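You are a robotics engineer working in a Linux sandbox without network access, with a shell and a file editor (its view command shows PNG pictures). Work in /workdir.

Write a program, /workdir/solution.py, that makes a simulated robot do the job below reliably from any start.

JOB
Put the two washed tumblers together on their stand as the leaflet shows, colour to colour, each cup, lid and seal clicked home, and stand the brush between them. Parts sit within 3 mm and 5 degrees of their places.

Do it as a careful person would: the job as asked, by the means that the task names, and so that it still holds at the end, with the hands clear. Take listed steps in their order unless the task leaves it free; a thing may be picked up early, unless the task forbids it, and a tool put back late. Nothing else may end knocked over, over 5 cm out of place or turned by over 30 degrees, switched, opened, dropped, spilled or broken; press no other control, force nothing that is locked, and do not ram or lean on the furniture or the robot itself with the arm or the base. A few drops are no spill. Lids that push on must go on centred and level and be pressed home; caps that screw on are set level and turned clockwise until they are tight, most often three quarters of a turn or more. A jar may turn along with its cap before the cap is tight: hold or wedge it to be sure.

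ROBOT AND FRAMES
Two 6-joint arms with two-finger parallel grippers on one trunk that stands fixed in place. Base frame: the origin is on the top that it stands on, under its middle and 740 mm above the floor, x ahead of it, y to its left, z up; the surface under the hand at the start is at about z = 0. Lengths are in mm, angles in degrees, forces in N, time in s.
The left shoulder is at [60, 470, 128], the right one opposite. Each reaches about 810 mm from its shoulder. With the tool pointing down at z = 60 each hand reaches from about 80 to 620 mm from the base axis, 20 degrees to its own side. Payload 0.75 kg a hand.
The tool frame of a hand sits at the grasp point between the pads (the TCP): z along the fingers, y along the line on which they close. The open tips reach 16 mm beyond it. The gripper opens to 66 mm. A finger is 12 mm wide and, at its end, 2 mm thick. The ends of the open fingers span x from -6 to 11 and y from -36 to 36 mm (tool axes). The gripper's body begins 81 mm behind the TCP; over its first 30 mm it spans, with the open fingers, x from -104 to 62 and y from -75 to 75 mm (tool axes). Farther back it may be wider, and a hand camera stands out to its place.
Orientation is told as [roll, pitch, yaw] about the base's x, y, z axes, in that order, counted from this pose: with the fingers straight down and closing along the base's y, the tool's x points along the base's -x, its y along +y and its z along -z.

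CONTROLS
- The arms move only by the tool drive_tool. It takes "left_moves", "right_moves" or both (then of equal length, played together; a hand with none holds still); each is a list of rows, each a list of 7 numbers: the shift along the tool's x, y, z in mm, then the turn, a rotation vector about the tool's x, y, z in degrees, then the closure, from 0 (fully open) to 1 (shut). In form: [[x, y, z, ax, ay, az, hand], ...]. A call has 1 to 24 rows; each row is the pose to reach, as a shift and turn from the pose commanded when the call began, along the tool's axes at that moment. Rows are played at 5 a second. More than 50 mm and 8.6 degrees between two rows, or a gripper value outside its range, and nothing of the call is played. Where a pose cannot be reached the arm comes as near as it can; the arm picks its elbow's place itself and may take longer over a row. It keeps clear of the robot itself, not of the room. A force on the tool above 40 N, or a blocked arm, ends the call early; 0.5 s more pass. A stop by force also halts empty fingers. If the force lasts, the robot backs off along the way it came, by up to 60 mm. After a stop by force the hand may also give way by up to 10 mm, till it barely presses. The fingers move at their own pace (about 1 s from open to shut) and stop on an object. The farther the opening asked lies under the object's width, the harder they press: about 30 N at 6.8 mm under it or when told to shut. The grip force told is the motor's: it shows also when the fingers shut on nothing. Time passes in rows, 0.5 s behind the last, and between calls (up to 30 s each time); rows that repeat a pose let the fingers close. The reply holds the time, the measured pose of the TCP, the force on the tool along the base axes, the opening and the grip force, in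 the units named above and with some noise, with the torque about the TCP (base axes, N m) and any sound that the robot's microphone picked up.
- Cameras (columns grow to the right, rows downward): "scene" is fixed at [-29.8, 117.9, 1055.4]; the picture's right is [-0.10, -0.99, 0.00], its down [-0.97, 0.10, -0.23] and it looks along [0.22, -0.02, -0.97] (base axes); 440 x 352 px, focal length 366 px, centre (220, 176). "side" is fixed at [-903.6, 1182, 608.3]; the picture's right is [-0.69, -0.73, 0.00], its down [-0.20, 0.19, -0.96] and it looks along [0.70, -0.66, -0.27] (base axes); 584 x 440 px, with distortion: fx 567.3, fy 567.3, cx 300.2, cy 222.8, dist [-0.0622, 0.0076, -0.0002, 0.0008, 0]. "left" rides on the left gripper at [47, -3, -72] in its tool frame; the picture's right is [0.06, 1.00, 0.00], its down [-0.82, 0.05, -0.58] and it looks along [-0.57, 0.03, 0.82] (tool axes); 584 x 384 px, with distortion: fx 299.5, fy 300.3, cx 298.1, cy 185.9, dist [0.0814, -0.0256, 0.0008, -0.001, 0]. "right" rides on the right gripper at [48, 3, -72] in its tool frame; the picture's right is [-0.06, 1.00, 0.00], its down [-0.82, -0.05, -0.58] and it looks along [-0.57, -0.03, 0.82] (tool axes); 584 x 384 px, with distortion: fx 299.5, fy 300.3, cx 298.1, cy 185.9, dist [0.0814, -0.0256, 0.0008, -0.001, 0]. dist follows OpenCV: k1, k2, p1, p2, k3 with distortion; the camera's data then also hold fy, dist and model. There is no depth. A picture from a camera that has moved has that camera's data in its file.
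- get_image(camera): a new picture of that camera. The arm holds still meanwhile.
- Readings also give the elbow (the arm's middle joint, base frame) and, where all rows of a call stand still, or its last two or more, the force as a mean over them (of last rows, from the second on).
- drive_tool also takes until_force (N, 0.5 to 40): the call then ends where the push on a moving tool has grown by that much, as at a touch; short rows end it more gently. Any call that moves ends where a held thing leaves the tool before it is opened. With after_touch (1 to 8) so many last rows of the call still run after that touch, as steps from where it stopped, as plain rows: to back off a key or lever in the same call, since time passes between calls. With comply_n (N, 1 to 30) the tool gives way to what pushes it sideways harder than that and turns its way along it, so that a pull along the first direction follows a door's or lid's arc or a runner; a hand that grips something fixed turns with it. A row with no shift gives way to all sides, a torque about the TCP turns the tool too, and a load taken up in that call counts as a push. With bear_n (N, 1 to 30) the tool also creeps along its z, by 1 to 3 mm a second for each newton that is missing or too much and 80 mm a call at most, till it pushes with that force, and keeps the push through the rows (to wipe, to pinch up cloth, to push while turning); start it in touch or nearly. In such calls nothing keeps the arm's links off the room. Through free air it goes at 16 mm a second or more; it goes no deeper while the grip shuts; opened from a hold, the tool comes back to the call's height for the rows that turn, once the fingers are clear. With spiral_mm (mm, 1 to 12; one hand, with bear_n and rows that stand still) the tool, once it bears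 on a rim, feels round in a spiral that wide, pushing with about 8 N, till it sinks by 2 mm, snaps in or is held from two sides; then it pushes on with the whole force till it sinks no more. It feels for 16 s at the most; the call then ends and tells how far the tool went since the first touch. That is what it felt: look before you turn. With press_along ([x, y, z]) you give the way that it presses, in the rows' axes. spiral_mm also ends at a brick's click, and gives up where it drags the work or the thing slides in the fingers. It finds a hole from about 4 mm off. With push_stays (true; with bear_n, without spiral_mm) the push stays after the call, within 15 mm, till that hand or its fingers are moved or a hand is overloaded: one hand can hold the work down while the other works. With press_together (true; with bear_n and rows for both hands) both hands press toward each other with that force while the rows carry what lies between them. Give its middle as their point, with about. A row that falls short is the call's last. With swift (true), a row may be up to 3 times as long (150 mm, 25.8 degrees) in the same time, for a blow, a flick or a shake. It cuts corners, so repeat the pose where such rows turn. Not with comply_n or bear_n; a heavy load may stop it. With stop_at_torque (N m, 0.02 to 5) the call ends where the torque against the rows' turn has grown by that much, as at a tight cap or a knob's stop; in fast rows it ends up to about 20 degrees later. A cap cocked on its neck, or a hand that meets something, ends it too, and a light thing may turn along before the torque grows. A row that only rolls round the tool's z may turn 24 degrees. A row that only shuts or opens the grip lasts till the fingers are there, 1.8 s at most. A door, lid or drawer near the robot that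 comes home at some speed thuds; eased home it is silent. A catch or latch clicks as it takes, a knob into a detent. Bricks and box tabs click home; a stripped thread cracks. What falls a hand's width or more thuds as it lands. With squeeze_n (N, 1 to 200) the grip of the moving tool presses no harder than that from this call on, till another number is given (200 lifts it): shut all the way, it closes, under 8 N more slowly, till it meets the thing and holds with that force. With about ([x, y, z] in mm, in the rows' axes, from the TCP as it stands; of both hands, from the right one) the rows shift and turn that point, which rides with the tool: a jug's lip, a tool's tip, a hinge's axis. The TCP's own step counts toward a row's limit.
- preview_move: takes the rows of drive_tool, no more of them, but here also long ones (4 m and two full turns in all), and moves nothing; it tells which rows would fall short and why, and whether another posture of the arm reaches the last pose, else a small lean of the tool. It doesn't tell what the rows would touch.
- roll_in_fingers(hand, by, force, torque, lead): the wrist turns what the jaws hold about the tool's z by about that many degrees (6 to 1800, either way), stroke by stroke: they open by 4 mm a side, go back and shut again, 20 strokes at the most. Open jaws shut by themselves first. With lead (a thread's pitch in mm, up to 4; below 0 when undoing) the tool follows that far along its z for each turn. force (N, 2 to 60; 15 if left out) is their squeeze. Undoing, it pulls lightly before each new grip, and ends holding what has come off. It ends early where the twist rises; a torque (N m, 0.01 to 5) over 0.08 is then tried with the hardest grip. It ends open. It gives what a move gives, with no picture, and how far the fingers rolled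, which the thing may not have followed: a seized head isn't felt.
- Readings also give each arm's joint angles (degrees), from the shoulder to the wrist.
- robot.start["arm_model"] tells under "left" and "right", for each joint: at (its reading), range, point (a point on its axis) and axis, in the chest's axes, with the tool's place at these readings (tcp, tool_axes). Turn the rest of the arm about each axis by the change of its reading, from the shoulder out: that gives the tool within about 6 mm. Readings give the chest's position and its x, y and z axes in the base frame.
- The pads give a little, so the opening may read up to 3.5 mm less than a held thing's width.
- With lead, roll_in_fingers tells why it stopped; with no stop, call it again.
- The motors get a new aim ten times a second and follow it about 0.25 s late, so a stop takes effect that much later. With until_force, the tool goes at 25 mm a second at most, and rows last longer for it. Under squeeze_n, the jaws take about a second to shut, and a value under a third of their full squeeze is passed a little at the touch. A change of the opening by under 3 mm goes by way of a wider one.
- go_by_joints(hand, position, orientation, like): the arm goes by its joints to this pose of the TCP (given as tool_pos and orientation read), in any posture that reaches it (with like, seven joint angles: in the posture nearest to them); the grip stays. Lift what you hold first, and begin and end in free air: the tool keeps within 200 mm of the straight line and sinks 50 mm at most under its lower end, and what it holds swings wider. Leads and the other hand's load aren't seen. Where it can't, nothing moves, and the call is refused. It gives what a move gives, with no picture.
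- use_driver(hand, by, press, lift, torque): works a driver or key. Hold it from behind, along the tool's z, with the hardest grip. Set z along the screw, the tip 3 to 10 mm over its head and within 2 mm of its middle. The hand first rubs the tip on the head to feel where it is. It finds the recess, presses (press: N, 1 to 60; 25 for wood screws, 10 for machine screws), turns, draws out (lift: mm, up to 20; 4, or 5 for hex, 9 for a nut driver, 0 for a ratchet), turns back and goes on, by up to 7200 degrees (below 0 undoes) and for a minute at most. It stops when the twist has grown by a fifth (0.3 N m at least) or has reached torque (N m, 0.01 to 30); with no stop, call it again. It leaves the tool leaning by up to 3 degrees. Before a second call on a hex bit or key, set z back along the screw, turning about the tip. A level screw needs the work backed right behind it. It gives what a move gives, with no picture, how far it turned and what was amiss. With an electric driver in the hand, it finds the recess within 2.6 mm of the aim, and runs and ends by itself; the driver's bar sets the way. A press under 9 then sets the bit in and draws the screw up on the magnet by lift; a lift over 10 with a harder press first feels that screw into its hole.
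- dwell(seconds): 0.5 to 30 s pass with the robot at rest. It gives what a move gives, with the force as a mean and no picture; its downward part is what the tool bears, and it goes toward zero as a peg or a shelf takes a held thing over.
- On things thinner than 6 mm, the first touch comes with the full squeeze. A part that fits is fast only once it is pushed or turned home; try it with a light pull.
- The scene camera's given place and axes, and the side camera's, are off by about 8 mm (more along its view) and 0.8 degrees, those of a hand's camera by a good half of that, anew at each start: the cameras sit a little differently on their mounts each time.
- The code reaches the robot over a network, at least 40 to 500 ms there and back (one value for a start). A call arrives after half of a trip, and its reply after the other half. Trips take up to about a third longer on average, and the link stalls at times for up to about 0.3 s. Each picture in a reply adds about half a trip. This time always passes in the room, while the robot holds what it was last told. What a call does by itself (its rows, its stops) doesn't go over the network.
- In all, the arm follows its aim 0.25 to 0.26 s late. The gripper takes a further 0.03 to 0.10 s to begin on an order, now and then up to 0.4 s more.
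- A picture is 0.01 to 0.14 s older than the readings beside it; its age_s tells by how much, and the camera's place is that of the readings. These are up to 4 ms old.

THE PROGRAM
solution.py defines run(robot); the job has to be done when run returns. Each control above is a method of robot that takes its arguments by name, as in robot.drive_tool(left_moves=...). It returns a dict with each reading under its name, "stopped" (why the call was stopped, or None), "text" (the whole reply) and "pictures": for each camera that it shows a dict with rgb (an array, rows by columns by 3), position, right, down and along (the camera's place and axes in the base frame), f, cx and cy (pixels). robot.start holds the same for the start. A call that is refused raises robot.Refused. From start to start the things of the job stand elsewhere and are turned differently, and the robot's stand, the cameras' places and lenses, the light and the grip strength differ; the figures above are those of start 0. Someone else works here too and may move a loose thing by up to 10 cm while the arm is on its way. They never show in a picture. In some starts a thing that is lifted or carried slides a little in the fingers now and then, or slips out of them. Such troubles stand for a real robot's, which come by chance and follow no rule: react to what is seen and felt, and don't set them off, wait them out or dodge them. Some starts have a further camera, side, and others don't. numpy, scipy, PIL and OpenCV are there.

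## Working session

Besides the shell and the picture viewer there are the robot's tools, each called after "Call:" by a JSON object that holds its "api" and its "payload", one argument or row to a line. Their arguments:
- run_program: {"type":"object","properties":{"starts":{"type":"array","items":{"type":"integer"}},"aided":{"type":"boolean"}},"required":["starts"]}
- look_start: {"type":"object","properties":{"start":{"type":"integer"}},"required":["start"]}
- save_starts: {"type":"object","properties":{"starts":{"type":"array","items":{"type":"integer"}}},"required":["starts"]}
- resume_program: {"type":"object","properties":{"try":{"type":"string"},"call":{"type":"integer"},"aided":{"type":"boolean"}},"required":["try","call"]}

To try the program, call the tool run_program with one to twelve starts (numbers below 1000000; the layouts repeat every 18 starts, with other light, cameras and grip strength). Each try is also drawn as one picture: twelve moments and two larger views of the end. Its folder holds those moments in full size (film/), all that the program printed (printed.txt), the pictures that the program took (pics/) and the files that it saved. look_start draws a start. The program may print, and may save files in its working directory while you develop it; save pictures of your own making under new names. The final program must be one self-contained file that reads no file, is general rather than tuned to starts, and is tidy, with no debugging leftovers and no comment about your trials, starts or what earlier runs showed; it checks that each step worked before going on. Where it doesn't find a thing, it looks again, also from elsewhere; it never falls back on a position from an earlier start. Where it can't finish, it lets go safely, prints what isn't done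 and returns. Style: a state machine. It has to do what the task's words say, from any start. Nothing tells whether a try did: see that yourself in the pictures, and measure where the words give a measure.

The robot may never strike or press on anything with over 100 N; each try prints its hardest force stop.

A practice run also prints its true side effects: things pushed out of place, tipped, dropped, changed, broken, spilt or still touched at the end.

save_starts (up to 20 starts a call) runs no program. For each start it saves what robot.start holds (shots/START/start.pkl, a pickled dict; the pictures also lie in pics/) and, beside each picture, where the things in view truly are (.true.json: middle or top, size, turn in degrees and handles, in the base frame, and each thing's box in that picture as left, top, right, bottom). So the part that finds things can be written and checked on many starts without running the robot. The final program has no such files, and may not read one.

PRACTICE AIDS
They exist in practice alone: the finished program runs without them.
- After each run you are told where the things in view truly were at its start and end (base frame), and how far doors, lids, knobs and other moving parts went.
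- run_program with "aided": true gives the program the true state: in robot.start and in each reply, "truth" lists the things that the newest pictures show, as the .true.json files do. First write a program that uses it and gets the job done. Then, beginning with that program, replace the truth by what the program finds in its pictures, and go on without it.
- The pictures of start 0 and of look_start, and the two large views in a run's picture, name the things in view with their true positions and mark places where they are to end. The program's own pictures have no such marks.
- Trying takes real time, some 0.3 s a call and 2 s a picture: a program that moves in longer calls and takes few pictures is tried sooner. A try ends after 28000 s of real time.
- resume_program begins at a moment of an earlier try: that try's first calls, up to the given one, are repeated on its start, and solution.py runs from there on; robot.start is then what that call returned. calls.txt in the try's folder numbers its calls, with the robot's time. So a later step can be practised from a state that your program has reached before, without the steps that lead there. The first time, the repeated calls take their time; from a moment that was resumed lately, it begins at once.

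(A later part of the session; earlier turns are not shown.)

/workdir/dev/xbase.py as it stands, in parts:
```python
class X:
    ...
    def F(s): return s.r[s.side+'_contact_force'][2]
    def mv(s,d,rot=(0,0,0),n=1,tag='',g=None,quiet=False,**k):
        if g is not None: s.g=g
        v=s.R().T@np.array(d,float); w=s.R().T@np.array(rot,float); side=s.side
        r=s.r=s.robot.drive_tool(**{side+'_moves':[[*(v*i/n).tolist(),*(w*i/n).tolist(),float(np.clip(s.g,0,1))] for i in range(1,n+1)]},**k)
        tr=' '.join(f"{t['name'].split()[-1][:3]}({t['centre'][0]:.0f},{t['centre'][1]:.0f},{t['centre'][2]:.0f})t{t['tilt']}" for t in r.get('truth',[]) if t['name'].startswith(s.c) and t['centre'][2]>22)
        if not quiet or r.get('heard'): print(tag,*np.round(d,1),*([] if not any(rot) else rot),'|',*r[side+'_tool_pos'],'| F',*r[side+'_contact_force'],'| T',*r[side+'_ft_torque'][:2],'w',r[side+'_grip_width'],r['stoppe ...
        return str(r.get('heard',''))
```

Call:
{"api": "resume_program", "payload": {
  "try": "010_start1",
  "call": 209,
  "aided": true
}}

```text
start 1: the program ran to its end; ended at 370 s after 23 calls; force stops 0; side effects: tu orange lid is still touched; picture: runs/016_start1/film.png
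truly, at the start (base frame, mm): tumbler stand middle [316.0, 58.0, 29.0], turned -94.0 degrees; teal silicone boot middle [131.0, -65.0, 15.0], turned 16.0 degrees; teal straw middle [270.0, -390.0, 18.0], turned -72.0 degrees; orange silicone boot middle [434.0, -24.0, 15.0], turned -132.0 degrees; orange straw middle [242.0, -306.0, 18.0], turned -72.0 degrees; straw brush middle [274.0, -341.0, 19.0], turned -72.0 degrees; teal tumbler middle [438.0, 196.0, 53.0], turned -122.0 degrees; teal tumbler lid middle [176.0, 207.0, 11.0], turned -137.0 degrees; teal straw seal middle [358.0, 336.0, 10.0], turned 15.0 degrees; orange tumbler middle [459.0, 291.0, 53.0], turned -91.0 degrees; orange tumbler lid middle [408.0, -189.0, 11.0], turned 67.0 degrees; orange straw seal middle [346.0, -102.0, 10.0], turned -141.0 degrees; leaflet middle [613.0, 54.0, 133.0], turned -91.0 degrees; straw rest middle [256.0, -348.0, 10.0], turned -72.0 degrees
truly, at the end (base frame, mm): tumbler stand middle [316.0, 57.0, 29.0], turned -94.0 degrees; teal silicone boot middle [314.0, 114.0, 27.0], turned 43.0 degrees; teal straw middle [270.0, -390.0, 18.0], turned -72.0 degrees; orange silicone boot middle [305.0, 1.0, 27.0], turned -132.0 degrees; orange straw middle [242.0, -306.0, 18.0], turned -72.0 degrees; straw brush middle [274.0, -341.0, 19.0], turned -72.0 degrees; teal tumbler middle [314.0, 114.0, 69.0], turned -126.0 degrees; teal tumbler lid middle [314.0, 114.0, 123.0], turned -124.0 degrees; teal straw seal middle [358.0, 336.0, 10.0], turned 15.0 degrees; orange tumbler middle [305.0, 0.0, 81.0], turned -118.0 degrees; orange tumbler lid middle [305.0, -1.0, 135.0], turned 96.0 degrees; leaflet middle [613.0, 54.0, 133.0], turned -91.0 degrees; straw rest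 middle [256.0, -348.0, 10.0], turned -72.0 degrees
.0 w 58.0  boo(306,2,27)t0 tum(306,2,69)t0 lid(306,2,126)t0 
press 0 0 -1 | 310.5 2.1 136.1 | F 0.4 1.2 4.8 | T -0.09 0.06 w 58.0  boo(306,2,27)t0 tum(306,2,69)t0 lid(306,2,124)t0 
press 0 0 -1 | 310.5 2.3 136.1 | F -0.1 0.1 6.0 | T -0.08 0.07 w 58.0  boo(306,2,27)t0 tum(306,2,69)t0 lid(306,2,124)t0 
press 0 0 -1 | 310.6 2.5 136.1 | F 1.5 0.0 6.7 | T -0.12 0.1 w 58.0  boo(306,2,27)t0 tum(306,2,69)t0 lid(306,2,124)t0 
press 0 0 -1 | 310.9 2.3 136.1 | F 0.5 0.2 7.7 | T -0.14 0.09 w 58.0  boo(306,2,27)t0 tum(306,2,69)t0 lid(306,2,124)t0 
press 0 0 -1 | 311.0 2.5 136.0 | F -0.3 -0.1 8.5 | T -0.15 0.13 w 58.0  boo(306,2,27)t0 tum(306,2,69)t0 lid(306,2,124)t0 
press 0 0 -1 | 311.1 2.8 136.0 | F -0.8 -1.0 9.0 | T -0.13 0.14 w 58.0  boo(306,2,27)t0 tum(306,2,69)t0 lid(306,3,124)t0 
press 0 0 -1 | 310.9 3.5 135.8 | F 1.8 0.4 11.5 | T -0.09 0.11 w 58.0  boo(306,2,27)t0 tum(306,2,69)t0 lid(306,3,124)t0 
press 0 0 -1 | 311.1 3.8 135.7 | F -0.3 -0.9 12.1 | T -0.08 0.11 w 58.0  boo(306,2,27)t0 tum(306,3,69)t0 lid(306,3,124)t1 
press 0 0 -1 | 310.7 3.6 134.6 | F 0.7 -0.1 11.0 | T -0.17 0.11 w 58.0  boo(306,2,27)t0 tum(306,3,68)t0 lid(306,3,123)t0 SNAP, POP
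more 0 0 -2 | 310.7 3.7 134.5 | F -0.5 -0.2 12.9 | T -0.12 0.14 w 58.0  boo(306,2,27)t0 tum(306,3,68)t1 lid(306,3,123)t0 
more 0 0 -2 | 310.8 4.1 134.5 | F 0.0 -0.4 13.6 | T -0.13 0.14 w 58.0  boo(306,2,27)t0 tum(306,3,68)t1 lid(306,4,123)t1 
more 0 0 -2 | 311.1 4.8 134.5 | F -0.9 -1.8 15.7 | T -0.16 0.16 w 58.0  boo(306,2,27)t0 tum(306,3,68)t1 lid(306,4,123)t1 
more 0 0 -2 | 311.1 4.9 134.5 | F -0.7 -1.0 16.2 | T -0.12 0.18 w 58.0  boo(306,3,27)t0 tum(306,4,68)t1 lid(306,4,123)t1 
more 0 0 -2 | 311.2 5.1 134.4 | F -1.5 -1.8 17.3 | T -0.1 0.14 w 58.0  boo(306,3,27)t0 tum(306,4,68)t1 lid(307,5,123)t1 
more 0 0 -2 | 311.5 5.7 134.4 | F -1.2 -2.5 18.6 | T -0.12 0.17 w 58.0  boo(306,3,27)t0 tum(307,4,69)t1 lid(307,5,123)t1 
more 0 0 -2 | 311.5 6.0 134.2 | F -0.4 -2.0 19.6 | T -0.05 0.14 w 58.0  boo(306,3,27)t0 tum(307,4,69)t2 lid(307,5,123)t2 
more 0 0 -2 | 311.6 6.4 133.5 | F -1.4 -1.7 21.2 | T -0.05 0.16 w 58.0  boo(306,3,27)t0 tum(307,4,69)t2 lid(307,6,123)t2 
more 0 0 -2 | 311.6 6.3 132.1 | F -1.3 -0.5 20.5 | T -0.04 0.08 w 58.0  boo(306,3,27)t0 tum(307,4,69)t1 lid(307,5,123)t2 
more 0 0 -2 | 311.8 6.4 130.2 | F -0.2 -2.3 22.3 | T -0.08 0.11 w 58.0  boo(306,3,27)t0 tum(307,4,69)t1 lid(307,5,123)t1 
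lift 0 0 42 | 310.3 0.9 142.3 | F -1.6 -2.9 -2.5 | T 0.04 -0.1 w 58.0  boo(305,1,27)t1 tum(305,0,81)t1 lid(305,-1,135)t1
```

```bash
cd /workdir; cat runs/$(ls runs | tail -1)/printed.txt | head -22
```

```text
press 0 0 -1 | 310.5 1.7 137.7 | F 0.3 0.3 1.2 | T -0.07 0.03 w 58.0  boo(306,2,27)t0 tum(306,2,69)t0 lid(305,1,126)t0 
press 0 0 -1 | 310.6 2.1 137.4 | F 0.9 0.2 0.6 | T -0.08 0.0 w 58.0  boo(306,2,27)t0 tum(306,2,69)t0 lid(306,2,126)t0 
press 0 0 -1 | 310.5 2.1 136.1 | F 0.4 1.2 4.8 | T -0.09 0.06 w 58.0  boo(306,2,27)t0 tum(306,2,69)t0 lid(306,2,124)t0 
press 0 0 -1 | 310.5 2.3 136.1 | F -0.1 0.1 6.0 | T -0.08 0.07 w 58.0  boo(306,2,27)t0 tum(306,2,69)t0 lid(306,2,124)t0 
press 0 0 -1 | 310.6 2.5 136.1 | F 1.5 0.0 6.7 | T -0.12 0.1 w 58.0  boo(306,2,27)t0 tum(306,2,69)t0 lid(306,2,124)t0 
press 0 0 -1 | 310.9 2.3 136.1 | F 0.5 0.2 7.7 | T -0.14 0.09 w 58.0  boo(306,2,27)t0 tum(306,2,69)t0 lid(306,2,124)t0 
press 0 0 -1 | 311.0 2.5 136.0 | F -0.3 -0.1 8.5 | T -0.15 0.13 w 58.0  boo(306,2,27)t0 tum(306,2,69)t0 lid(306,2,124)t0 
press 0 0 -1 | 311.1 2.8 136.0 | F -0.8 -1.0 9.0 | T -0.13 0.14 w 58.0  boo(306,2,27)t0 tum(306,2,69)t0 lid(306,3,124)t0 
press 0 0 -1 | 310.9 3.5 135.8 | F 1.8 0.4 11.5 | T -0.09 0.11 w 58.0  boo(306,2,27)t0 tum(306,2,69)t0 lid(306,3,124)t0 
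press 0 0 -1 | 311.1 3.8 135.7 | F -0.3 -0.9 12.1 | T -0.08 0.11 w 58.0  boo(306,2,27)t0 tum(306,3,69)t0 lid(306,3,124)t1 
press 0 0 -1 | 310.7 3.6 134.6 | F 0.7 -0.1 11.0 | T -0.17 0.11 w 58.0  boo(306,2,27)t0 tum(306,3,68)t0 lid(306,3,123)t0 SNAP, POP
more 0 0 -2 | 310.7 3.7 134.5 | F -0.5 -0.2 12.9 | T -0.12 0.14 w 58.0  boo(306,2,27)t0 tum(306,3,68)t1 lid(306,3,123)t0 
more 0 0 -2 | 310.8 4.1 134.5 | F 0.0 -0.4 13.6 | T -0.13 0.14 w 58.0  boo(306,2,27)t0 tum(306,3,68)t1 lid(306,4,123)t1 
more 0 0 -2 | 311.1 4.8 134.5 | F -0.9 -1.8 15.7 | T -0.16 0.16 w 58.0  boo(306,2,27)t0 tum(306,3,68)t1 lid(306,4,123)t1 
more 0 0 -2 | 311.1 4.9 134.5 | F -0.7 -1.0 16.2 | T -0.12 0.18 w 58.0  boo(306,3,27)t0 tum(306,4,68)t1 lid(306,4,123)t1 
more 0 0 -2 | 311.2 5.1 134.4 | F -1.5 -1.8 17.3 | T -0.1 0.14 w 58.0  boo(306,3,27)t0 tum(306,4,68)t1 lid(307,5,123)t1 
more 0 0 -2 | 311.5 5.7 134.4 | F -1.2 -2.5 18.6 | T -0.12 0.17 w 58.0  boo(306,3,27)t0 tum(307,4,69)t1 lid(307,5,123)t1 
more 0 0 -2 | 311.5 6.0 134.2 | F -0.4 -2.0 19.6 | T -0.05 0.14 w 58.0  boo(306,3,27)t0 tum(307,4,69)t2 lid(307,5,123)t2 
more 0 0 -2 | 311.6 6.4 133.5 | F -1.4 -1.7 21.2 | T -0.05 0.16 w 58.0  boo(306,3,27)t0 tum(307,4,69)t2 lid(307,6,123)t2 
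more 0 0 -2 | 311.6 6.3 132.1 | F -1.3 -0.5 20.5 | T -0.04 0.08 w 58.0  boo(306,3,27)t0 tum(307,4,69)t1 lid(307,5,123)t2 
more 0 0 -2 | 311.8 6.4 130.2 | F -0.2 -2.3 22.3 | T -0.08 0.11 w 58.0  boo(306,3,27)t0 tum(307,4,69)t1 lid(307,5,123)t1 
lift 0 0 42 | 310.3 0.9 142.3 | F -1.6 -2.9 -2.5 | T 0.04 -0.1 w 58.0  boo(305,1,27)t1 tum(305,0,81)t1 lid(305,-1,135)t1 
```

```bash
cd /workdir; cat src/a_geometry.py dev/xbase.py > solution.py; cat >> solution.py <<'E'
def run(robot):
    x=X(robot,'orange'); robot.get_image(camera='scene')
    for i in range(3): x.mv((0,0,-1),tag='rest')
    x.mv((0,0,0),n=3,g=0,tag='open'); x.mv((0,0,28),n=5,tag='up'); x.mv((0,0,0),n=3,g=1-36/66,tag='36')
    x.mv((0,0,-10),n=3,tag='down')
    for i in range(20):
        h=x.mv((0,0,-2),tag='press')
        if x.F()>28 or h: break
    for j in range(3): x.mv((0,0,-2),tag='more')
    x.mv((0,0,2*i+18),n=6,tag='up'); x.mv((0,0,0),n=3,g=0,tag='open'); x.mv((0,0,-30),n=6,tag='down'); x.mv((0,0,0),n=3,g=1,tag='grip')
    x.mv((0,0,16),n=4,tag='lift')
E
```

```text
(no output)
```

Call:
{"api": "resume_program", "payload": {
  "try": "010_start1",
  "call": 209,
  "aided": true
}}

```text
start 1: the program ran to its end; ended at 374 s after 22 calls; force stops 0; side effects: tu orange lid is still touched; picture: runs/017_start1/film.png
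truly, at the start (base frame, mm): tumbler stand middle [316.0, 58.0, 29.0], turned -94.0 degrees; teal silicone boot middle [131.0, -65.0, 15.0], turned 16.0 degrees; teal straw middle [270.0, -390.0, 18.0], turned -72.0 degrees; orange silicone boot middle [434.0, -24.0, 15.0], turned -132.0 degrees; orange straw middle [242.0, -306.0, 18.0], turned -72.0 degrees; straw brush middle [274.0, -341.0, 19.0], turned -72.0 degrees; teal tumbler middle [438.0, 196.0, 53.0], turned -122.0 degrees; teal tumbler lid middle [176.0, 207.0, 11.0], turned -137.0 degrees; teal straw seal middle [358.0, 336.0, 10.0], turned 15.0 degrees; orange tumbler middle [459.0, 291.0, 53.0], turned -91.0 degrees; orange tumbler lid middle [408.0, -189.0, 11.0], turned 67.0 degrees; orange straw seal middle [346.0, -102.0, 10.0], turned -141.0 degrees; leaflet middle [613.0, 54.0, 133.0], turned -91.0 degrees; straw rest middle [256.0, -348.0, 10.0], turned -72.0 degrees
truly, at the end (base frame, mm): tumbler stand middle [316.0, 57.0, 29.0], turned -94.0 degrees; teal silicone boot middle [314.0, 114.0, 27.0], turned 43.0 degrees; teal straw middle [270.0, -390.0, 18.0], turned -72.0 degrees; orange silicone boot middle [305.0, 1.0, 27.0], turned -132.0 degrees; orange straw middle [242.0, -306.0, 18.0], turned -72.0 degrees; straw brush middle [274.0, -341.0, 19.0], turned -72.0 degrees; teal tumbler middle [314.0, 114.0, 69.0], turned -126.0 degrees; teal tumbler lid middle [314.0, 114.0, 123.0], turned -124.0 degrees; teal straw seal middle [358.0, 336.0, 10.0], turned 15.0 degrees; orange tumbler middle [305.0, 1.0, 76.0], turned -118.0 degrees; orange tumbler lid middle [304.0, 1.0, 131.0], turned 96.0 degrees; orange straw seal middle [346.0, -102.0, 10.0], turned -141.0 degrees;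 leaflet middle [613.0, 54.0, 133.0], turned -91.0 degrees; straw rest middle [256.0, -348.0, 10.0], turned -72.0 degrees
1.0 1.6 1.6 | T -0.07 0.03 w 58.0  boo(306,2,27)t0 tum(306,2,69)t0 lid(305,1,126)t0 
rest 0 0 -1 | 310.3 1.5 136.6 | F 0.6 -0.4 0.3 | T -0.07 0.0 w 58.0  boo(306,2,27)t0 tum(306,1,69)t0 lid(305,1,125)t0 
rest 0 0 -1 | 310.5 1.9 136.5 | F 0.5 0.3 0.5 | T -0.03 0.03 w 58.0  boo(306,2,27)t0 tum(306,2,69)t0 lid(305,1,125)t0 
open 0 0 0 | 310.5 1.9 135.8 | F 0.0 -0.5 1.2 | T -0.02 -0.05 w 66.1  boo(306,2,27)t0 tum(306,2,69)t0 lid(305,1,124)t0 
up 0 0 28 | 309.4 0.0 156.3 | F -1.1 -2.8 -1.2 | T 0.04 -0.03 w 66.1  boo(306,2,27)t0 tum(306,2,69)t0 lid(305,1,124)t0 
36 0 0 0 | 309.5 0.2 156.7 | F -0.6 -2.6 -1.0 | T 0.01 0.03 w 36.0  boo(306,2,27)t0 tum(306,2,69)t0 lid(305,1,124)t0 
down 0 0 -10 | 310.4 2.1 152.0 | F 0.7 1.2 1.0 | T -0.08 0.03 w 36.0  boo(306,2,27)t0 tum(306,2,69)t0 lid(305,1,124)t0 
press 0 0 -2 | 310.4 2.5 151.0 | F 0.4 1.1 1.2 | T -0.02 0.04 w 36.0  boo(306,2,27)t0 tum(306,2,69)t0 lid(305,1,124)t0 
press 0 0 -2 | 310.5 3.2 149.7 | F 0.3 1.6 7.3 | T -0.13 0.06 w 36.0  boo(306,2,27)t0 tum(306,2,69)t0 lid(306,2,124)t0 
press 0 0 -2 | 310.5 3.2 149.6 | F 0.0 1.6 9.8 | T -0.14 0.08 w 36.0  boo(306,2,27)t0 tum(306,2,69)t0 lid(306,2,124)t0 
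press 0 0 -2 | 310.4 3.1 149.5 | F 1.3 1.3 11.8 | T -0.13 0.03 w 36.0  boo(306,2,27)t0 tum(306,2,69)t0 lid(306,2,124)t0 
press 0 0 -2 | 310.5 3.4 149.6 | F 0.4 -0.3 11.5 | T -0.18 0.07 w 36.0  boo(306,2,27)t0 tum(306,2,69)t0 lid(306,3,124)t0 
press 0 0 -2 | 310.3 3.4 148.1 | F 1.0 1.9 11.5 | T -0.13 0.14 w 36.0  boo(306,2,27)t0 tum(306,2,68)t0 lid(306,2,123)t0 SNAP, POP
more 0 0 -2 | 310.5 3.8 148.2 | F -0.6 -0.1 12.7 | T -0.12 0.09 w 36.0  boo(306,2,27)t0 tum(306,3,68)t0 lid(306,3,123)t0 
more 0 0 -2 | 310.6 4.0 148.2 | F -0.5 -0.1 14.9 | T -0.15 0.15 w 36.0  boo(306,2,27)t0 tum(306,3,68)t1 lid(306,3,123)t1 
more 0 0 -2 | 310.7 4.6 148.3 | F -1.3 -0.5 16.1 | T -0.14 0.15 w 36.0  boo(306,2,27)t0 tum(306,3,68)t1 lid(306,4,123)t1 
up 0 0 28 | 309.2 0.2 158.3 | F -2.5 -3.8 -2.3 | T 0.06 -0.06 w 36.0  boo(306,2,27)t0 tum(306,2,69)t0 lid(306,2,123)t0 
open 0 0 0 | 309.5 0.3 160.0 | F -1.2 -3.3 -1.0 | T 0.07 0.05 w 66.1  boo(306,2,27)t0 tum(306,2,69)t0 lid(306,2,123)t0 
down 0 0 -30 | 310.0 3.0 135.3 | F -0.8 0.7 1.5 | T -0.03 0.06 w 66.1  boo(306,2,27)t0 tum(306,2,69)t0 lid(306,2,123)t0 
grip 0 0 0 | 310.6 3.6 134.5 | F -0.1 1.2 6.0 | T 0.0 0.04 w 58.0  boo(306,2,27)t0 tum(306,3,68)t0 lid(306,3,123)t1 
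lift 0 0 16 | 309.8 0.9 141.7 | F -1.1 -2.8 -3.8 | T 0.18 -0.14 w 58.0  boo(305,1,27)t0 tum(305,1,76)t0 lid(304,1,130)t0
```

```bash
cd /workdir; cat runs/$(ls runs | tail -1)/printed.txt | head -8
cat src/a_geometry.py dev/xbase.py > solution.py; cat >> solution.py <<'E'
def run(robot):
    x=X(robot,'orange'); robot.get_image(camera='scene')
    x.mv((0,0,0),n=3,g=0,tag='open'); x.mv((0,0,-22),n=6,tag='down'); x.mv((0,0,0),n=3,g=1,tag='grip')
    for i in range(10):
        h=x.mv((0,0,-2.5),tag='press')
        if x.F()>22 or h: break
    x.mv((0,0,2.5*i+18),n=6,tag='lift')
    x.mv((0,0,-12),n=6,tag='down')
    for i in range(12):
        h=x.mv((0,0,-2),tag='press')
        if x.F()>22 or h: break
    x.mv((0,0,2*i+12),n=6,tag='lift')
E
```

```text
rest 0 0 -1 | 310.5 1.6 137.8 | F 1.0 1.6 1.6 | T -0.07 0.03 w 58.0  boo(306,2,27)t0 tum(306,2,69)t0 lid(305,1,126)t0 
rest 0 0 -1 | 310.3 1.5 136.6 | F 0.6 -0.4 0.3 | T -0.07 0.0 w 58.0  boo(306,2,27)t0 tum(306,1,69)t0 lid(305,1,125)t0 
rest 0 0 -1 | 310.5 1.9 136.5 | F 0.5 0.3 0.5 | T -0.03 0.03 w 58.0  boo(306,2,27)t0 tum(306,2,69)t0 lid(305,1,125)t0 
open 0 0 0 | 310.5 1.9 135.8 | F 0.0 -0.5 1.2 | T -0.02 -0.05 w 66.1  boo(306,2,27)t0 tum(306,2,69)t0 lid(305,1,124)t0 
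up 0 0 28 | 309.4 0.0 156.3 | F -1.1 -2.8 -1.2 | T 0.04 -0.03 w 66.1  boo(306,2,27)t0 tum(306,2,69)t0 lid(305,1,124)t0 
36 0 0 0 | 309.5 0.2 156.7 | F -0.6 -2.6 -1.0 | T 0.01 0.03 w 36.0  boo(306,2,27)t0 tum(306,2,69)t0 lid(305,1,124)t0 
down 0 0 -10 | 310.4 2.1 152.0 | F 0.7 1.2 1.0 | T -0.08 0.03 w 36.0  boo(306,2,27)t0 tum(306,2,69)t0 lid(305,1,124)t0 
press 0 0 -2 | 310.4 2.5 151.0 | F 0.4 1.1 1.2 | T -0.02 0.04 w 36.0  boo(306,2,27)t0 tum(306,2,69)t0 lid(305,1,124)t0 
```

Call:
{"api": "resume_program", "payload": {
  "try": "010_start1",
  "call": 217,
  "aided": true
}}

```text
start 1: the program ran to its end; ended at 389 s after 29 calls; force stops 0; side effects: tu orange cup is still touched; picture: runs/018_start1/film.png
truly, at the start (base frame, mm): tumbler stand middle [316.0, 58.0, 29.0], turned -94.0 degrees; teal silicone boot middle [131.0, -65.0, 15.0], turned 16.0 degrees; teal straw middle [270.0, -390.0, 18.0], turned -72.0 degrees; orange silicone boot middle [434.0, -24.0, 15.0], turned -132.0 degrees; orange straw middle [242.0, -306.0, 18.0], turned -72.0 degrees; straw brush middle [274.0, -341.0, 19.0], turned -72.0 degrees; teal tumbler middle [438.0, 196.0, 53.0], turned -122.0 degrees; teal tumbler lid middle [176.0, 207.0, 11.0], turned -137.0 degrees; teal straw seal middle [358.0, 336.0, 10.0], turned 15.0 degrees; orange tumbler middle [459.0, 291.0, 53.0], turned -91.0 degrees; orange tumbler lid middle [408.0, -189.0, 11.0], turned 67.0 degrees; orange straw seal middle [346.0, -102.0, 10.0], turned -141.0 degrees; leaflet middle [613.0, 54.0, 133.0], turned -91.0 degrees; straw rest middle [256.0, -348.0, 10.0], turned -72.0 degrees
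truly, at the end (base frame, mm): tumbler stand middle [316.0, 58.0, 29.0], turned -94.0 degrees; teal silicone boot middle [315.0, 114.0, 27.0], turned 43.0 degrees; teal straw middle [270.0, -390.0, 18.0], turned -72.0 degrees; orange silicone boot middle [306.0, 2.0, 35.0], turned -130.0 degrees; orange straw middle [242.0, -306.0, 18.0], turned -72.0 degrees; straw brush middle [274.0, -341.0, 19.0], turned -72.0 degrees; teal tumbler middle [315.0, 114.0, 69.0], turned -126.0 degrees; teal tumbler lid middle [315.0, 114.0, 123.0], turned -124.0 degrees; teal straw seal middle [358.0, 336.0, 10.0], turned 15.0 degrees; orange tumbler middle [305.0, 1.0, 77.0], turned -117.0 degrees; orange tumbler lid middle [305.0, -1.0, 131.0], turned 97.0 degrees; orange straw seal middle [346.0, -102.0, 10.0], turned -141.0 degrees; leaflet middle [613.0, 54.0, 133.0], turned -91.0 degrees; straw rest middle [256.0, -348.0, 10.0], turned -72.0 degrees
d(306,3,123)t1 
press 0.0 0.0 -2.5 | 310.8 4.5 117.4 | F -2.7 -3.2 17.0 | T -0.15 0.33 w 56.5  boo(306,3,27)t1 tum(306,3,69)t1 lid(306,4,123)t1 
press 0.0 0.0 -2.5 | 310.8 4.6 117.4 | F -2.0 -4.1 18.6 | T -0.19 0.34 w 56.5  boo(306,3,27)t1 tum(306,3,69)t1 lid(306,4,123)t1 
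press 0.0 0.0 -2.5 | 311.0 5.3 117.2 | F -2.3 -4.3 20.4 | T -0.17 0.26 w 56.5  boo(306,3,27)t1 tum(306,4,69)t1 lid(307,5,124)t1 
press 0.0 0.0 -2.5 | 311.2 5.6 117.0 | F -2.0 -3.0 21.6 | T -0.12 0.23 w 56.5  boo(306,3,27)t1 tum(307,4,69)t1 lid(307,5,124)t1 
press 0.0 0.0 -2.5 | 311.5 6.5 116.7 | F -2.2 -4.2 23.2 | T -0.1 0.25 w 56.8  boo(306,3,28)t1 tum(307,4,69)t2 lid(307,5,124)t2 
lift 0.0 0.0 40.5 | 310.2 0.5 125.2 | F -1.9 -3.4 -3.5 | T 0.04 -0.02 w 56.5  boo(305,1,36)t1 tum(305,0,78)t1 lid(305,-2,133)t1 
down 0 0 -12 | 311.3 2.7 124.9 | F -0.7 -1.2 11.3 | T -0.25 0.14 w 56.5  boo(307,4,36)t2 tum(307,2,78)t2 lid(306,1,132)t2 
press 0 0 -2 | 311.1 3.1 124.7 | F -1.4 -2.3 11.7 | T -0.3 0.18 w 56.5  boo(307,4,36)t2 tum(306,3,78)t2 lid(306,1,132)t2 
press 0 0 -2 | 310.8 2.9 116.5 | F 0.1 0.5 -0.9 | T -0.03 0.03 w 56.5  boo(306,2,28)t1 tum(306,2,69)t1 lid(306,1,124)t1 
press 0 0 -2 | 310.9 3.0 115.8 | F -0.4 0.6 2.1 | T -0.23 0.2 w 56.5  boo(306,2,27)t1 tum(306,2,69)t1 lid(306,1,123)t1 
press 0 0 -2 | 310.9 3.9 115.5 | F 0.1 0.3 9.8 | T -0.15 0.34 w 56.5  boo(306,2,27)t0 tum(306,2,69)t0 lid(306,2,123)t0 
press 0 0 -2 | 311.0 4.2 115.6 | F -1.3 -1.6 10.5 | T -0.25 0.36 w 56.5  boo(306,2,27)t0 tum(306,2,69)t0 lid(306,3,123)t0 
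press 0 0 -2 | 310.9 4.5 115.4 | F -1.2 -1.9 12.5 | T -0.17 0.35 w 56.5  boo(306,2,27)t0 tum(306,3,69)t0 lid(306,3,123)t0 
press 0 0 -2 | 311.0 5.0 115.4 | F -1.5 -1.7 14.7 | T -0.18 0.35 w 56.5  boo(306,3,27)t0 tum(306,3,69)t0 lid(306,4,123)t0 
press 0 0 -2 | 311.1 5.2 115.4 | F -1.1 -1.6 15.2 | T -0.19 0.4 w 56.5  boo(306,3,27)t0 tum(306,3,69)t0 lid(306,4,123)t0 
press 0 0 -2 | 311.1 5.4 115.4 | F -1.1 -2.8 15.9 | T -0.2 0.38 w 56.5  boo(307,3,27)t0 tum(306,3,69)t0 lid(306,4,123)t0 
press 0 0 -2 | 311.2 5.7 115.4 | F -2.4 -3.3 17.4 | T -0.19 0.39 w 56.5  boo(307,3,27)t1 tum(306,4,69)t1 lid(306,4,123)t1 
press 0 0 -2 | 311.3 6.3 115.6 | F -3.8 -4.2 18.3 | T -0.16 0.26 w 56.5  boo(307,3,27)t1 tum(307,4,69)t1 lid(307,5,124)t1 
press 0 0 -2 | 311.9 7.1 115.6 | F -2.3 -4.1 19.4 | T -0.15 0.27 w 56.5  boo(307,3,28)t1 tum(307,5,69)t2 lid(307,6,124)t2 
lift 0 0 34 | 310.7 1.4 123.2 | F -1.8 -4.0 -2.9 | T 0.07 -0.06 w 56.5  boo(306,2,35)t1 tum(305,1,77)t1 lid(305,-1,131)t1
```

```bash
cd /workdir; cat runs/$(ls runs | tail -1)/printed.txt | head -12
```

```text
open 0 0 0 | 310.0 1.2 131.9 | F 0.0 -0.1 0.2 | T 0.08 -0.02 w 66.1  boo(306,2,27)t0 tum(305,1,69)t0 lid(305,1,123)t0 
down 0 0 -22 | 310.7 2.0 118.2 | F 0.3 0.5 1.7 | T -0.03 0.04 w 66.1  boo(306,2,27)t0 tum(305,1,69)t0 lid(305,1,123)t0 
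grip 0 0 0 | 310.8 2.5 117.3 | F 0.4 1.2 3.6 | T 0.01 -0.1 w 56.5  boo(306,2,27)t0 tum(306,1,69)t0 lid(306,1,123)t0 SNAP
press 0.0 0.0 -2.5 | 310.8 2.4 117.3 | F -0.7 0.3 8.0 | T -0.2 -0.04 w 56.5  boo(306,1,27)t0 tum(306,1,69)t0 lid(306,1,123)t0 
press 0.0 0.0 -2.5 | 310.8 2.9 117.3 | F -1.0 -0.5 12.3 | T -0.23 0.12 w 56.5  boo(306,2,27)t0 tum(306,2,69)t0 lid(306,2,123)t0 
press 0.0 0.0 -2.5 | 310.5 3.3 117.4 | F -0.3 -1.4 12.8 | T -0.14 0.18 w 56.5  boo(306,2,27)t0 tum(306,2,69)t0 lid(306,2,123)t0 
press 0.0 0.0 -2.5 | 310.5 3.6 117.4 | F -0.1 -2.1 14.4 | T -0.11 0.22 w 56.5  boo(306,2,27)t0 tum(306,2,69)t0 lid(306,3,123)t0 
press 0.0 0.0 -2.5 | 310.8 4.2 117.5 | F -1.5 -2.2 15.4 | T -0.12 0.25 w 56.5  boo(306,2,27)t1 tum(306,3,69)t1 lid(306,3,123)t1 
press 0.0 0.0 -2.5 | 310.8 4.5 117.4 | F -2.7 -3.2 17.0 | T -0.15 0.33 w 56.5  boo(306,3,27)t1 tum(306,3,69)t1 lid(306,4,123)t1 
press 0.0 0.0 -2.5 | 310.8 4.6 117.4 | F -2.0 -4.1 18.6 | T -0.19 0.34 w 56.5  boo(306,3,27)t1 tum(306,3,69)t1 lid(306,4,123)t1 
press 0.0 0.0 -2.5 | 311.0 5.3 117.2 | F -2.3 -4.3 20.4 | T -0.17 0.26 w 56.5  boo(306,3,27)t1 tum(306,4,69)t1 lid(307,5,124)t1 
press 0.0 0.0 -2.5 | 311.2 5.6 117.0 | F -2.0 -3.0 21.6 | T -0.12 0.23 w 56.5  boo(306,3,27)t1 tum(307,4,69)t1 lid(307,5,124)t1 
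```

```bash
cd /workdir
cat src/a_geometry.py dev/xbase.py > solution.py; cat >> solution.py <<'E'
def run(robot):
    x=X(robot,'orange'); robot.get_image(camera='scene')
    x.mv((0,0,0),n=3,g=0,tag='open'); x.mv((0,0,-22),n=6,tag='down'); x.mv((0,0,0),n=3,g=1,tag='grip')
    x.mv((0,0,0),n=3,g=0,tag='open'); x.mv((0,0,48),n=6,tag='up'); x.mv((0,0,0),n=3,g=1-36/66,tag='36')
    x.mv((0,0,-10),n=3,tag='down')
    for i in range(20):
        h=x.mv((0,0,-2),tag='press')
        if x.F()>25 or h: break
    for j in range(2): x.mv((0,0,-2),tag='more')
    x.mv((0,0,2*i+18),n=6,tag='up'); x.mv((0,0,0),n=3,g=0,tag='open'); x.mv((0,0,-30),n=6,tag='down'); x.mv((0,0,0),n=3,g=1,tag='grip')
    x.mv((0,0,16),n=4,tag='lift')
E
```

```text
(no output)
```

Call:
{"api": "resume_program", "payload": {
  "try": "010_start1",
  "call": 217,
  "aided": true
}}

```text
start 1: the program ran to its end; ended at 382 s after 19 calls; force stops 0; side effects: tu orange lid is still touched; picture: runs/019_start1/film.png
truly, at the start (base frame, mm): tumbler stand middle [316.0, 58.0, 29.0], turned -94.0 degrees; teal silicone boot middle [131.0, -65.0, 15.0], turned 16.0 degrees; teal straw middle [270.0, -390.0, 18.0], turned -72.0 degrees; orange silicone boot middle [434.0, -24.0, 15.0], turned -132.0 degrees; orange straw middle [242.0, -306.0, 18.0], turned -72.0 degrees; straw brush middle [274.0, -341.0, 19.0], turned -72.0 degrees; teal tumbler middle [438.0, 196.0, 53.0], turned -122.0 degrees; teal tumbler lid middle [176.0, 207.0, 11.0], turned -137.0 degrees; teal straw seal middle [358.0, 336.0, 10.0], turned 15.0 degrees; orange tumbler middle [459.0, 291.0, 53.0], turned -91.0 degrees; orange tumbler lid middle [408.0, -189.0, 11.0], turned 67.0 degrees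; orange straw seal middle [346.0, -102.0, 10.0], turned -141.0 degrees; leaflet middle [613.0, 54.0, 133.0], turned -91.0 degrees; straw rest middle [256.0, -348.0, 10.0], turned -72.0 degrees
truly, at the end (base frame, mm): tumbler stand middle [316.0, 57.0, 29.0], turned -94.0 degrees; teal silicone boot middle [314.0, 114.0, 27.0], turned 43.0 degrees; teal straw middle [270.0, -390.0, 18.0], turned -72.0 degrees; orange silicone boot middle [305.0, 1.0, 27.0], turned -131.0 degrees; orange straw middle [242.0, -306.0, 18.0], turned -72.0 degrees; straw brush middle [274.0, -341.0, 19.0], turned -72.0 degrees; teal tumbler middle [314.0, 114.0, 69.0], turned -126.0 degrees; teal tumbler lid middle [314.0, 114.0, 123.0], turned -124.0 degrees; teal straw seal middle [358.0, 336.0, 10.0], turned 15.0 degrees; orange tumbler middle [305.0, 0.0, 75.0], turned -118.0 degrees; orange tumbler lid middle [305.0, -1.0, 130.0], turned 96.0 degrees; orange straw seal middle [346.0, -102.0, 10.0], turned -141.0 degrees; leaflet middle [613.0, 54.0, 133.0], turned -91.0 degrees; straw rest middle [256.0, -348.0, 10.0], turned -72.0 degrees
open 0 0 0 | 310.0 1.2 131.9 | F 0.0 -0.1 0.2 | T 0.08 -0.02 w 66.1  boo(306,2,27)t0 tum(305,1,69)t0 lid(305,1,123)t0 
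down 0 0 -22 | 310.7 2.0 118.2 | F 0.3 0.5 1.7 | T -0.03 0.04 w 66.1  boo(306,2,27)t0 tum(305,1,69)t0 lid(305,1,123)t0 
grip 0 0 0 | 310.8 2.5 117.3 | F 0.4 1.2 3.6 | T 0.01 -0.1 w 56.5  boo(306,2,27)t0 tum(306,1,69)t0 lid(306,1,123)t0 SNAP
open 0 0 0 | 310.8 2.3 117.0 | F 0.7 -0.1 1.0 | T 0.03 -0.02 w 66.1  boo(306,2,27)t0 tum(306,2,69)t0 lid(306,2,123)t0 
up 0 0 48 | 310.1 0.3 151.4 | F -0.5 -1.5 -2.4 | T 0.1 0.01 w 66.1  boo(306,2,27)t0 tum(306,2,69)t0 lid(306,2,123)t0 
36 0 0 0 | 310.0 -0.3 153.0 | F -0.9 -0.7 -0.3 | T 0.03 -0.01 w 36.0  boo(306,2,27)t0 tum(306,2,69)t0 lid(306,2,123)t0 
down 0 0 -10 | 311.1 2.5 148.6 | F 1.4 2.9 5.5 | T -0.1 0.11 w 36.0  boo(306,2,27)t0 tum(306,2,69)t0 lid(306,2,123)t0 
press 0 0 -2 | 311.1 2.4 148.6 | F 1.7 1.7 5.3 | T -0.07 0.11 w 36.0  boo(306,2,27)t0 tum(306,2,69)t0 lid(306,2,123)t0 
press 0 0 -2 | 311.2 2.7 148.7 | F 0.1 1.5 5.9 | T -0.08 0.14 w 36.0  boo(306,2,27)t0 tum(306,2,69)t0 lid(306,2,123)t0 
press 0 0 -2 | 311.1 2.7 148.6 | F 0.7 1.4 7.8 | T -0.08 0.16 w 36.0  boo(306,2,27)t0 tum(306,2,69)t0 lid(306,2,123)t0 
press 0 0 -2 | 310.9 3.0 148.2 | F 1.4 1.3 9.6 | T -0.12 0.12 w 36.0  boo(306,2,27)t0 tum(306,2,68)t0 lid(306,3,123)t0 POP
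more 0 0 -2 | 310.9 3.2 148.2 | F 1.8 1.2 10.5 | T -0.13 0.15 w 36.0  boo(306,2,27)t0 tum(306,2,68)t0 lid(306,3,123)t0 
more 0 0 -2 | 311.1 3.9 148.4 | F 0.5 0.9 11.4 | T -0.13 0.19 w 36.0  boo(306,2,27)t0 tum(306,3,68)t1 lid(306,3,123)t1 
up 0 0 24 | 310.1 0.7 163.1 | F -2.5 -4.5 -1.8 | T 0.06 -0.01 w 36.0  boo(306,2,27)t0 tum(306,2,69)t0 lid(306,2,123)t0 
open 0 0 0 | 309.9 0.8 163.5 | F -2.0 -3.1 -1.1 | T 0.06 -0.06 w 66.1  boo(306,2,27)t0 tum(306,2,69)t0 lid(306,2,123)t0 
down 0 0 -30 | 310.6 2.7 139.4 | F -0.3 0.8 2.0 | T -0.05 0.04 w 66.1  boo(306,2,27)t0 tum(306,2,69)t0 lid(306,2,123)t0 
grip 0 0 0 | 310.9 2.9 138.9 | F -0.1 -1.8 4.3 | T 0.05 -0.04 w 58.0  boo(306,2,27)t0 tum(306,2,68)t0 lid(306,2,123)t0 
lift 0 0 16 | 310.0 0.1 145.6 | F -1.2 -3.1 -4.3 | T 0.13 -0.1 w 58.0  boo(305,1,27)t1 tum(305,0,75)t1 lid(305,-1,130)t1
```

```bash
cd /workdir; cat runs/$(ls runs | tail -1)/printed.txt | head -14
```

```text
open 0 0 0 | 310.0 1.2 131.9 | F 0.0 -0.1 0.2 | T 0.08 -0.02 w 66.1  boo(306,2,27)t0 tum(305,1,69)t0 lid(305,1,123)t0 
down 0 0 -22 | 310.7 2.0 118.2 | F 0.3 0.5 1.7 | T -0.03 0.04 w 66.1  boo(306,2,27)t0 tum(305,1,69)t0 lid(305,1,123)t0 
grip 0 0 0 | 310.8 2.5 117.3 | F 0.4 1.2 3.6 | T 0.01 -0.1 w 56.5  boo(306,2,27)t0 tum(306,1,69)t0 lid(306,1,123)t0 SNAP
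open 0 0 0 | 310.8 2.3 117.0 | F 0.7 -0.1 1.0 | T 0.03 -0.02 w 66.1  boo(306,2,27)t0 tum(306,2,69)t0 lid(306,2,123)t0 
up 0 0 48 | 310.1 0.3 151.4 | F -0.5 -1.5 -2.4 | T 0.1 0.01 w 66.1  boo(306,2,27)t0 tum(306,2,69)t0 lid(306,2,123)t0 
36 0 0 0 | 310.0 -0.3 153.0 | F -0.9 -0.7 -0.3 | T 0.03 -0.01 w 36.0  boo(306,2,27)t0 tum(306,2,69)t0 lid(306,2,123)t0 
down 0 0 -10 | 311.1 2.5 148.6 | F 1.4 2.9 5.5 | T -0.1 0.11 w 36.0  boo(306,2,27)t0 tum(306,2,69)t0 lid(306,2,123)t0 
press 0 0 -2 | 311.1 2.4 148.6 | F 1.7 1.7 5.3 | T -0.07 0.11 w 36.0  boo(306,2,27)t0 tum(306,2,69)t0 lid(306,2,123)t0 
press 0 0 -2 | 311.2 2.7 148.7 | F 0.1 1.5 5.9 | T -0.08 0.14 w 36.0  boo(306,2,27)t0 tum(306,2,69)t0 lid(306,2,123)t0 
press 0 0 -2 | 311.1 2.7 148.6 | F 0.7 1.4 7.8 | T -0.08 0.16 w 36.0  boo(306,2,27)t0 tum(306,2,69)t0 lid(306,2,123)t0 
press 0 0 -2 | 310.9 3.0 148.2 | F 1.4 1.3 9.6 | T -0.12 0.12 w 36.0  boo(306,2,27)t0 tum(306,2,68)t0 lid(306,3,123)t0 POP
more 0 0 -2 | 310.9 3.2 148.2 | F 1.8 1.2 10.5 | T -0.13 0.15 w 36.0  boo(306,2,27)t0 tum(306,2,68)t0 lid(306,3,123)t0 
more 0 0 -2 | 311.1 3.9 148.4 | F 0.5 0.9 11.4 | T -0.13 0.19 w 36.0  boo(306,2,27)t0 tum(306,3,68)t1 lid(306,3,123)t1 
up 0 0 24 | 310.1 0.7 163.1 | F -2.5 -4.5 -1.8 | T 0.06 -0.01 w 36.0  boo(306,2,27)t0 tum(306,2,69)t0 lid(306,2,123)t0 
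```

```bash
cd /workdir; wc -l src/*.py dev/*.py; ls runs | tail -30
```

```text
   131 src/a_geometry.py
   185 src/b_shapes.py
    99 src/c_picture.py
   256 src/d_estimate.py
   158 src/e_arm.py
   239 src/f_scene.py
   285 src/g_plan.py
   243 src/h_job.py
    19 dev/an1.py
    22 dev/col.py
    12 dev/dbg_route.py
    16 dev/e1.py
    25 dev/e2.py
    21 dev/e3.py
    15 dev/e4.py
    29 dev/e5.py
    19 dev/e6.py
    24 dev/errfit.py
    41 dev/fitfing.py
    45 dev/fitparts.py
    70 dev/fitstand.py
    82 dev/instr.py
    27 dev/kin.py
    38 dev/lib0.py
    67 dev/lib1.py
    42 dev/load.py
    48 dev/mock.py
    19 dev/mont.py
    15 dev/plot.py
    32 dev/stiff.py
     9 dev/t_start.py
    72 dev/vis0.py
    76 dev/x1.py
    13 dev/xbase.py
  2494 total
002_start3
003_start0
004_start0
005_start3
006_start3
007_start3
008_start3
009_start0
009_start5
010_start1
010_start3
011_start1
012_start1
013_start1
014_start1
015_start1
016_start1
017_start1
018_start1
019_start1
```

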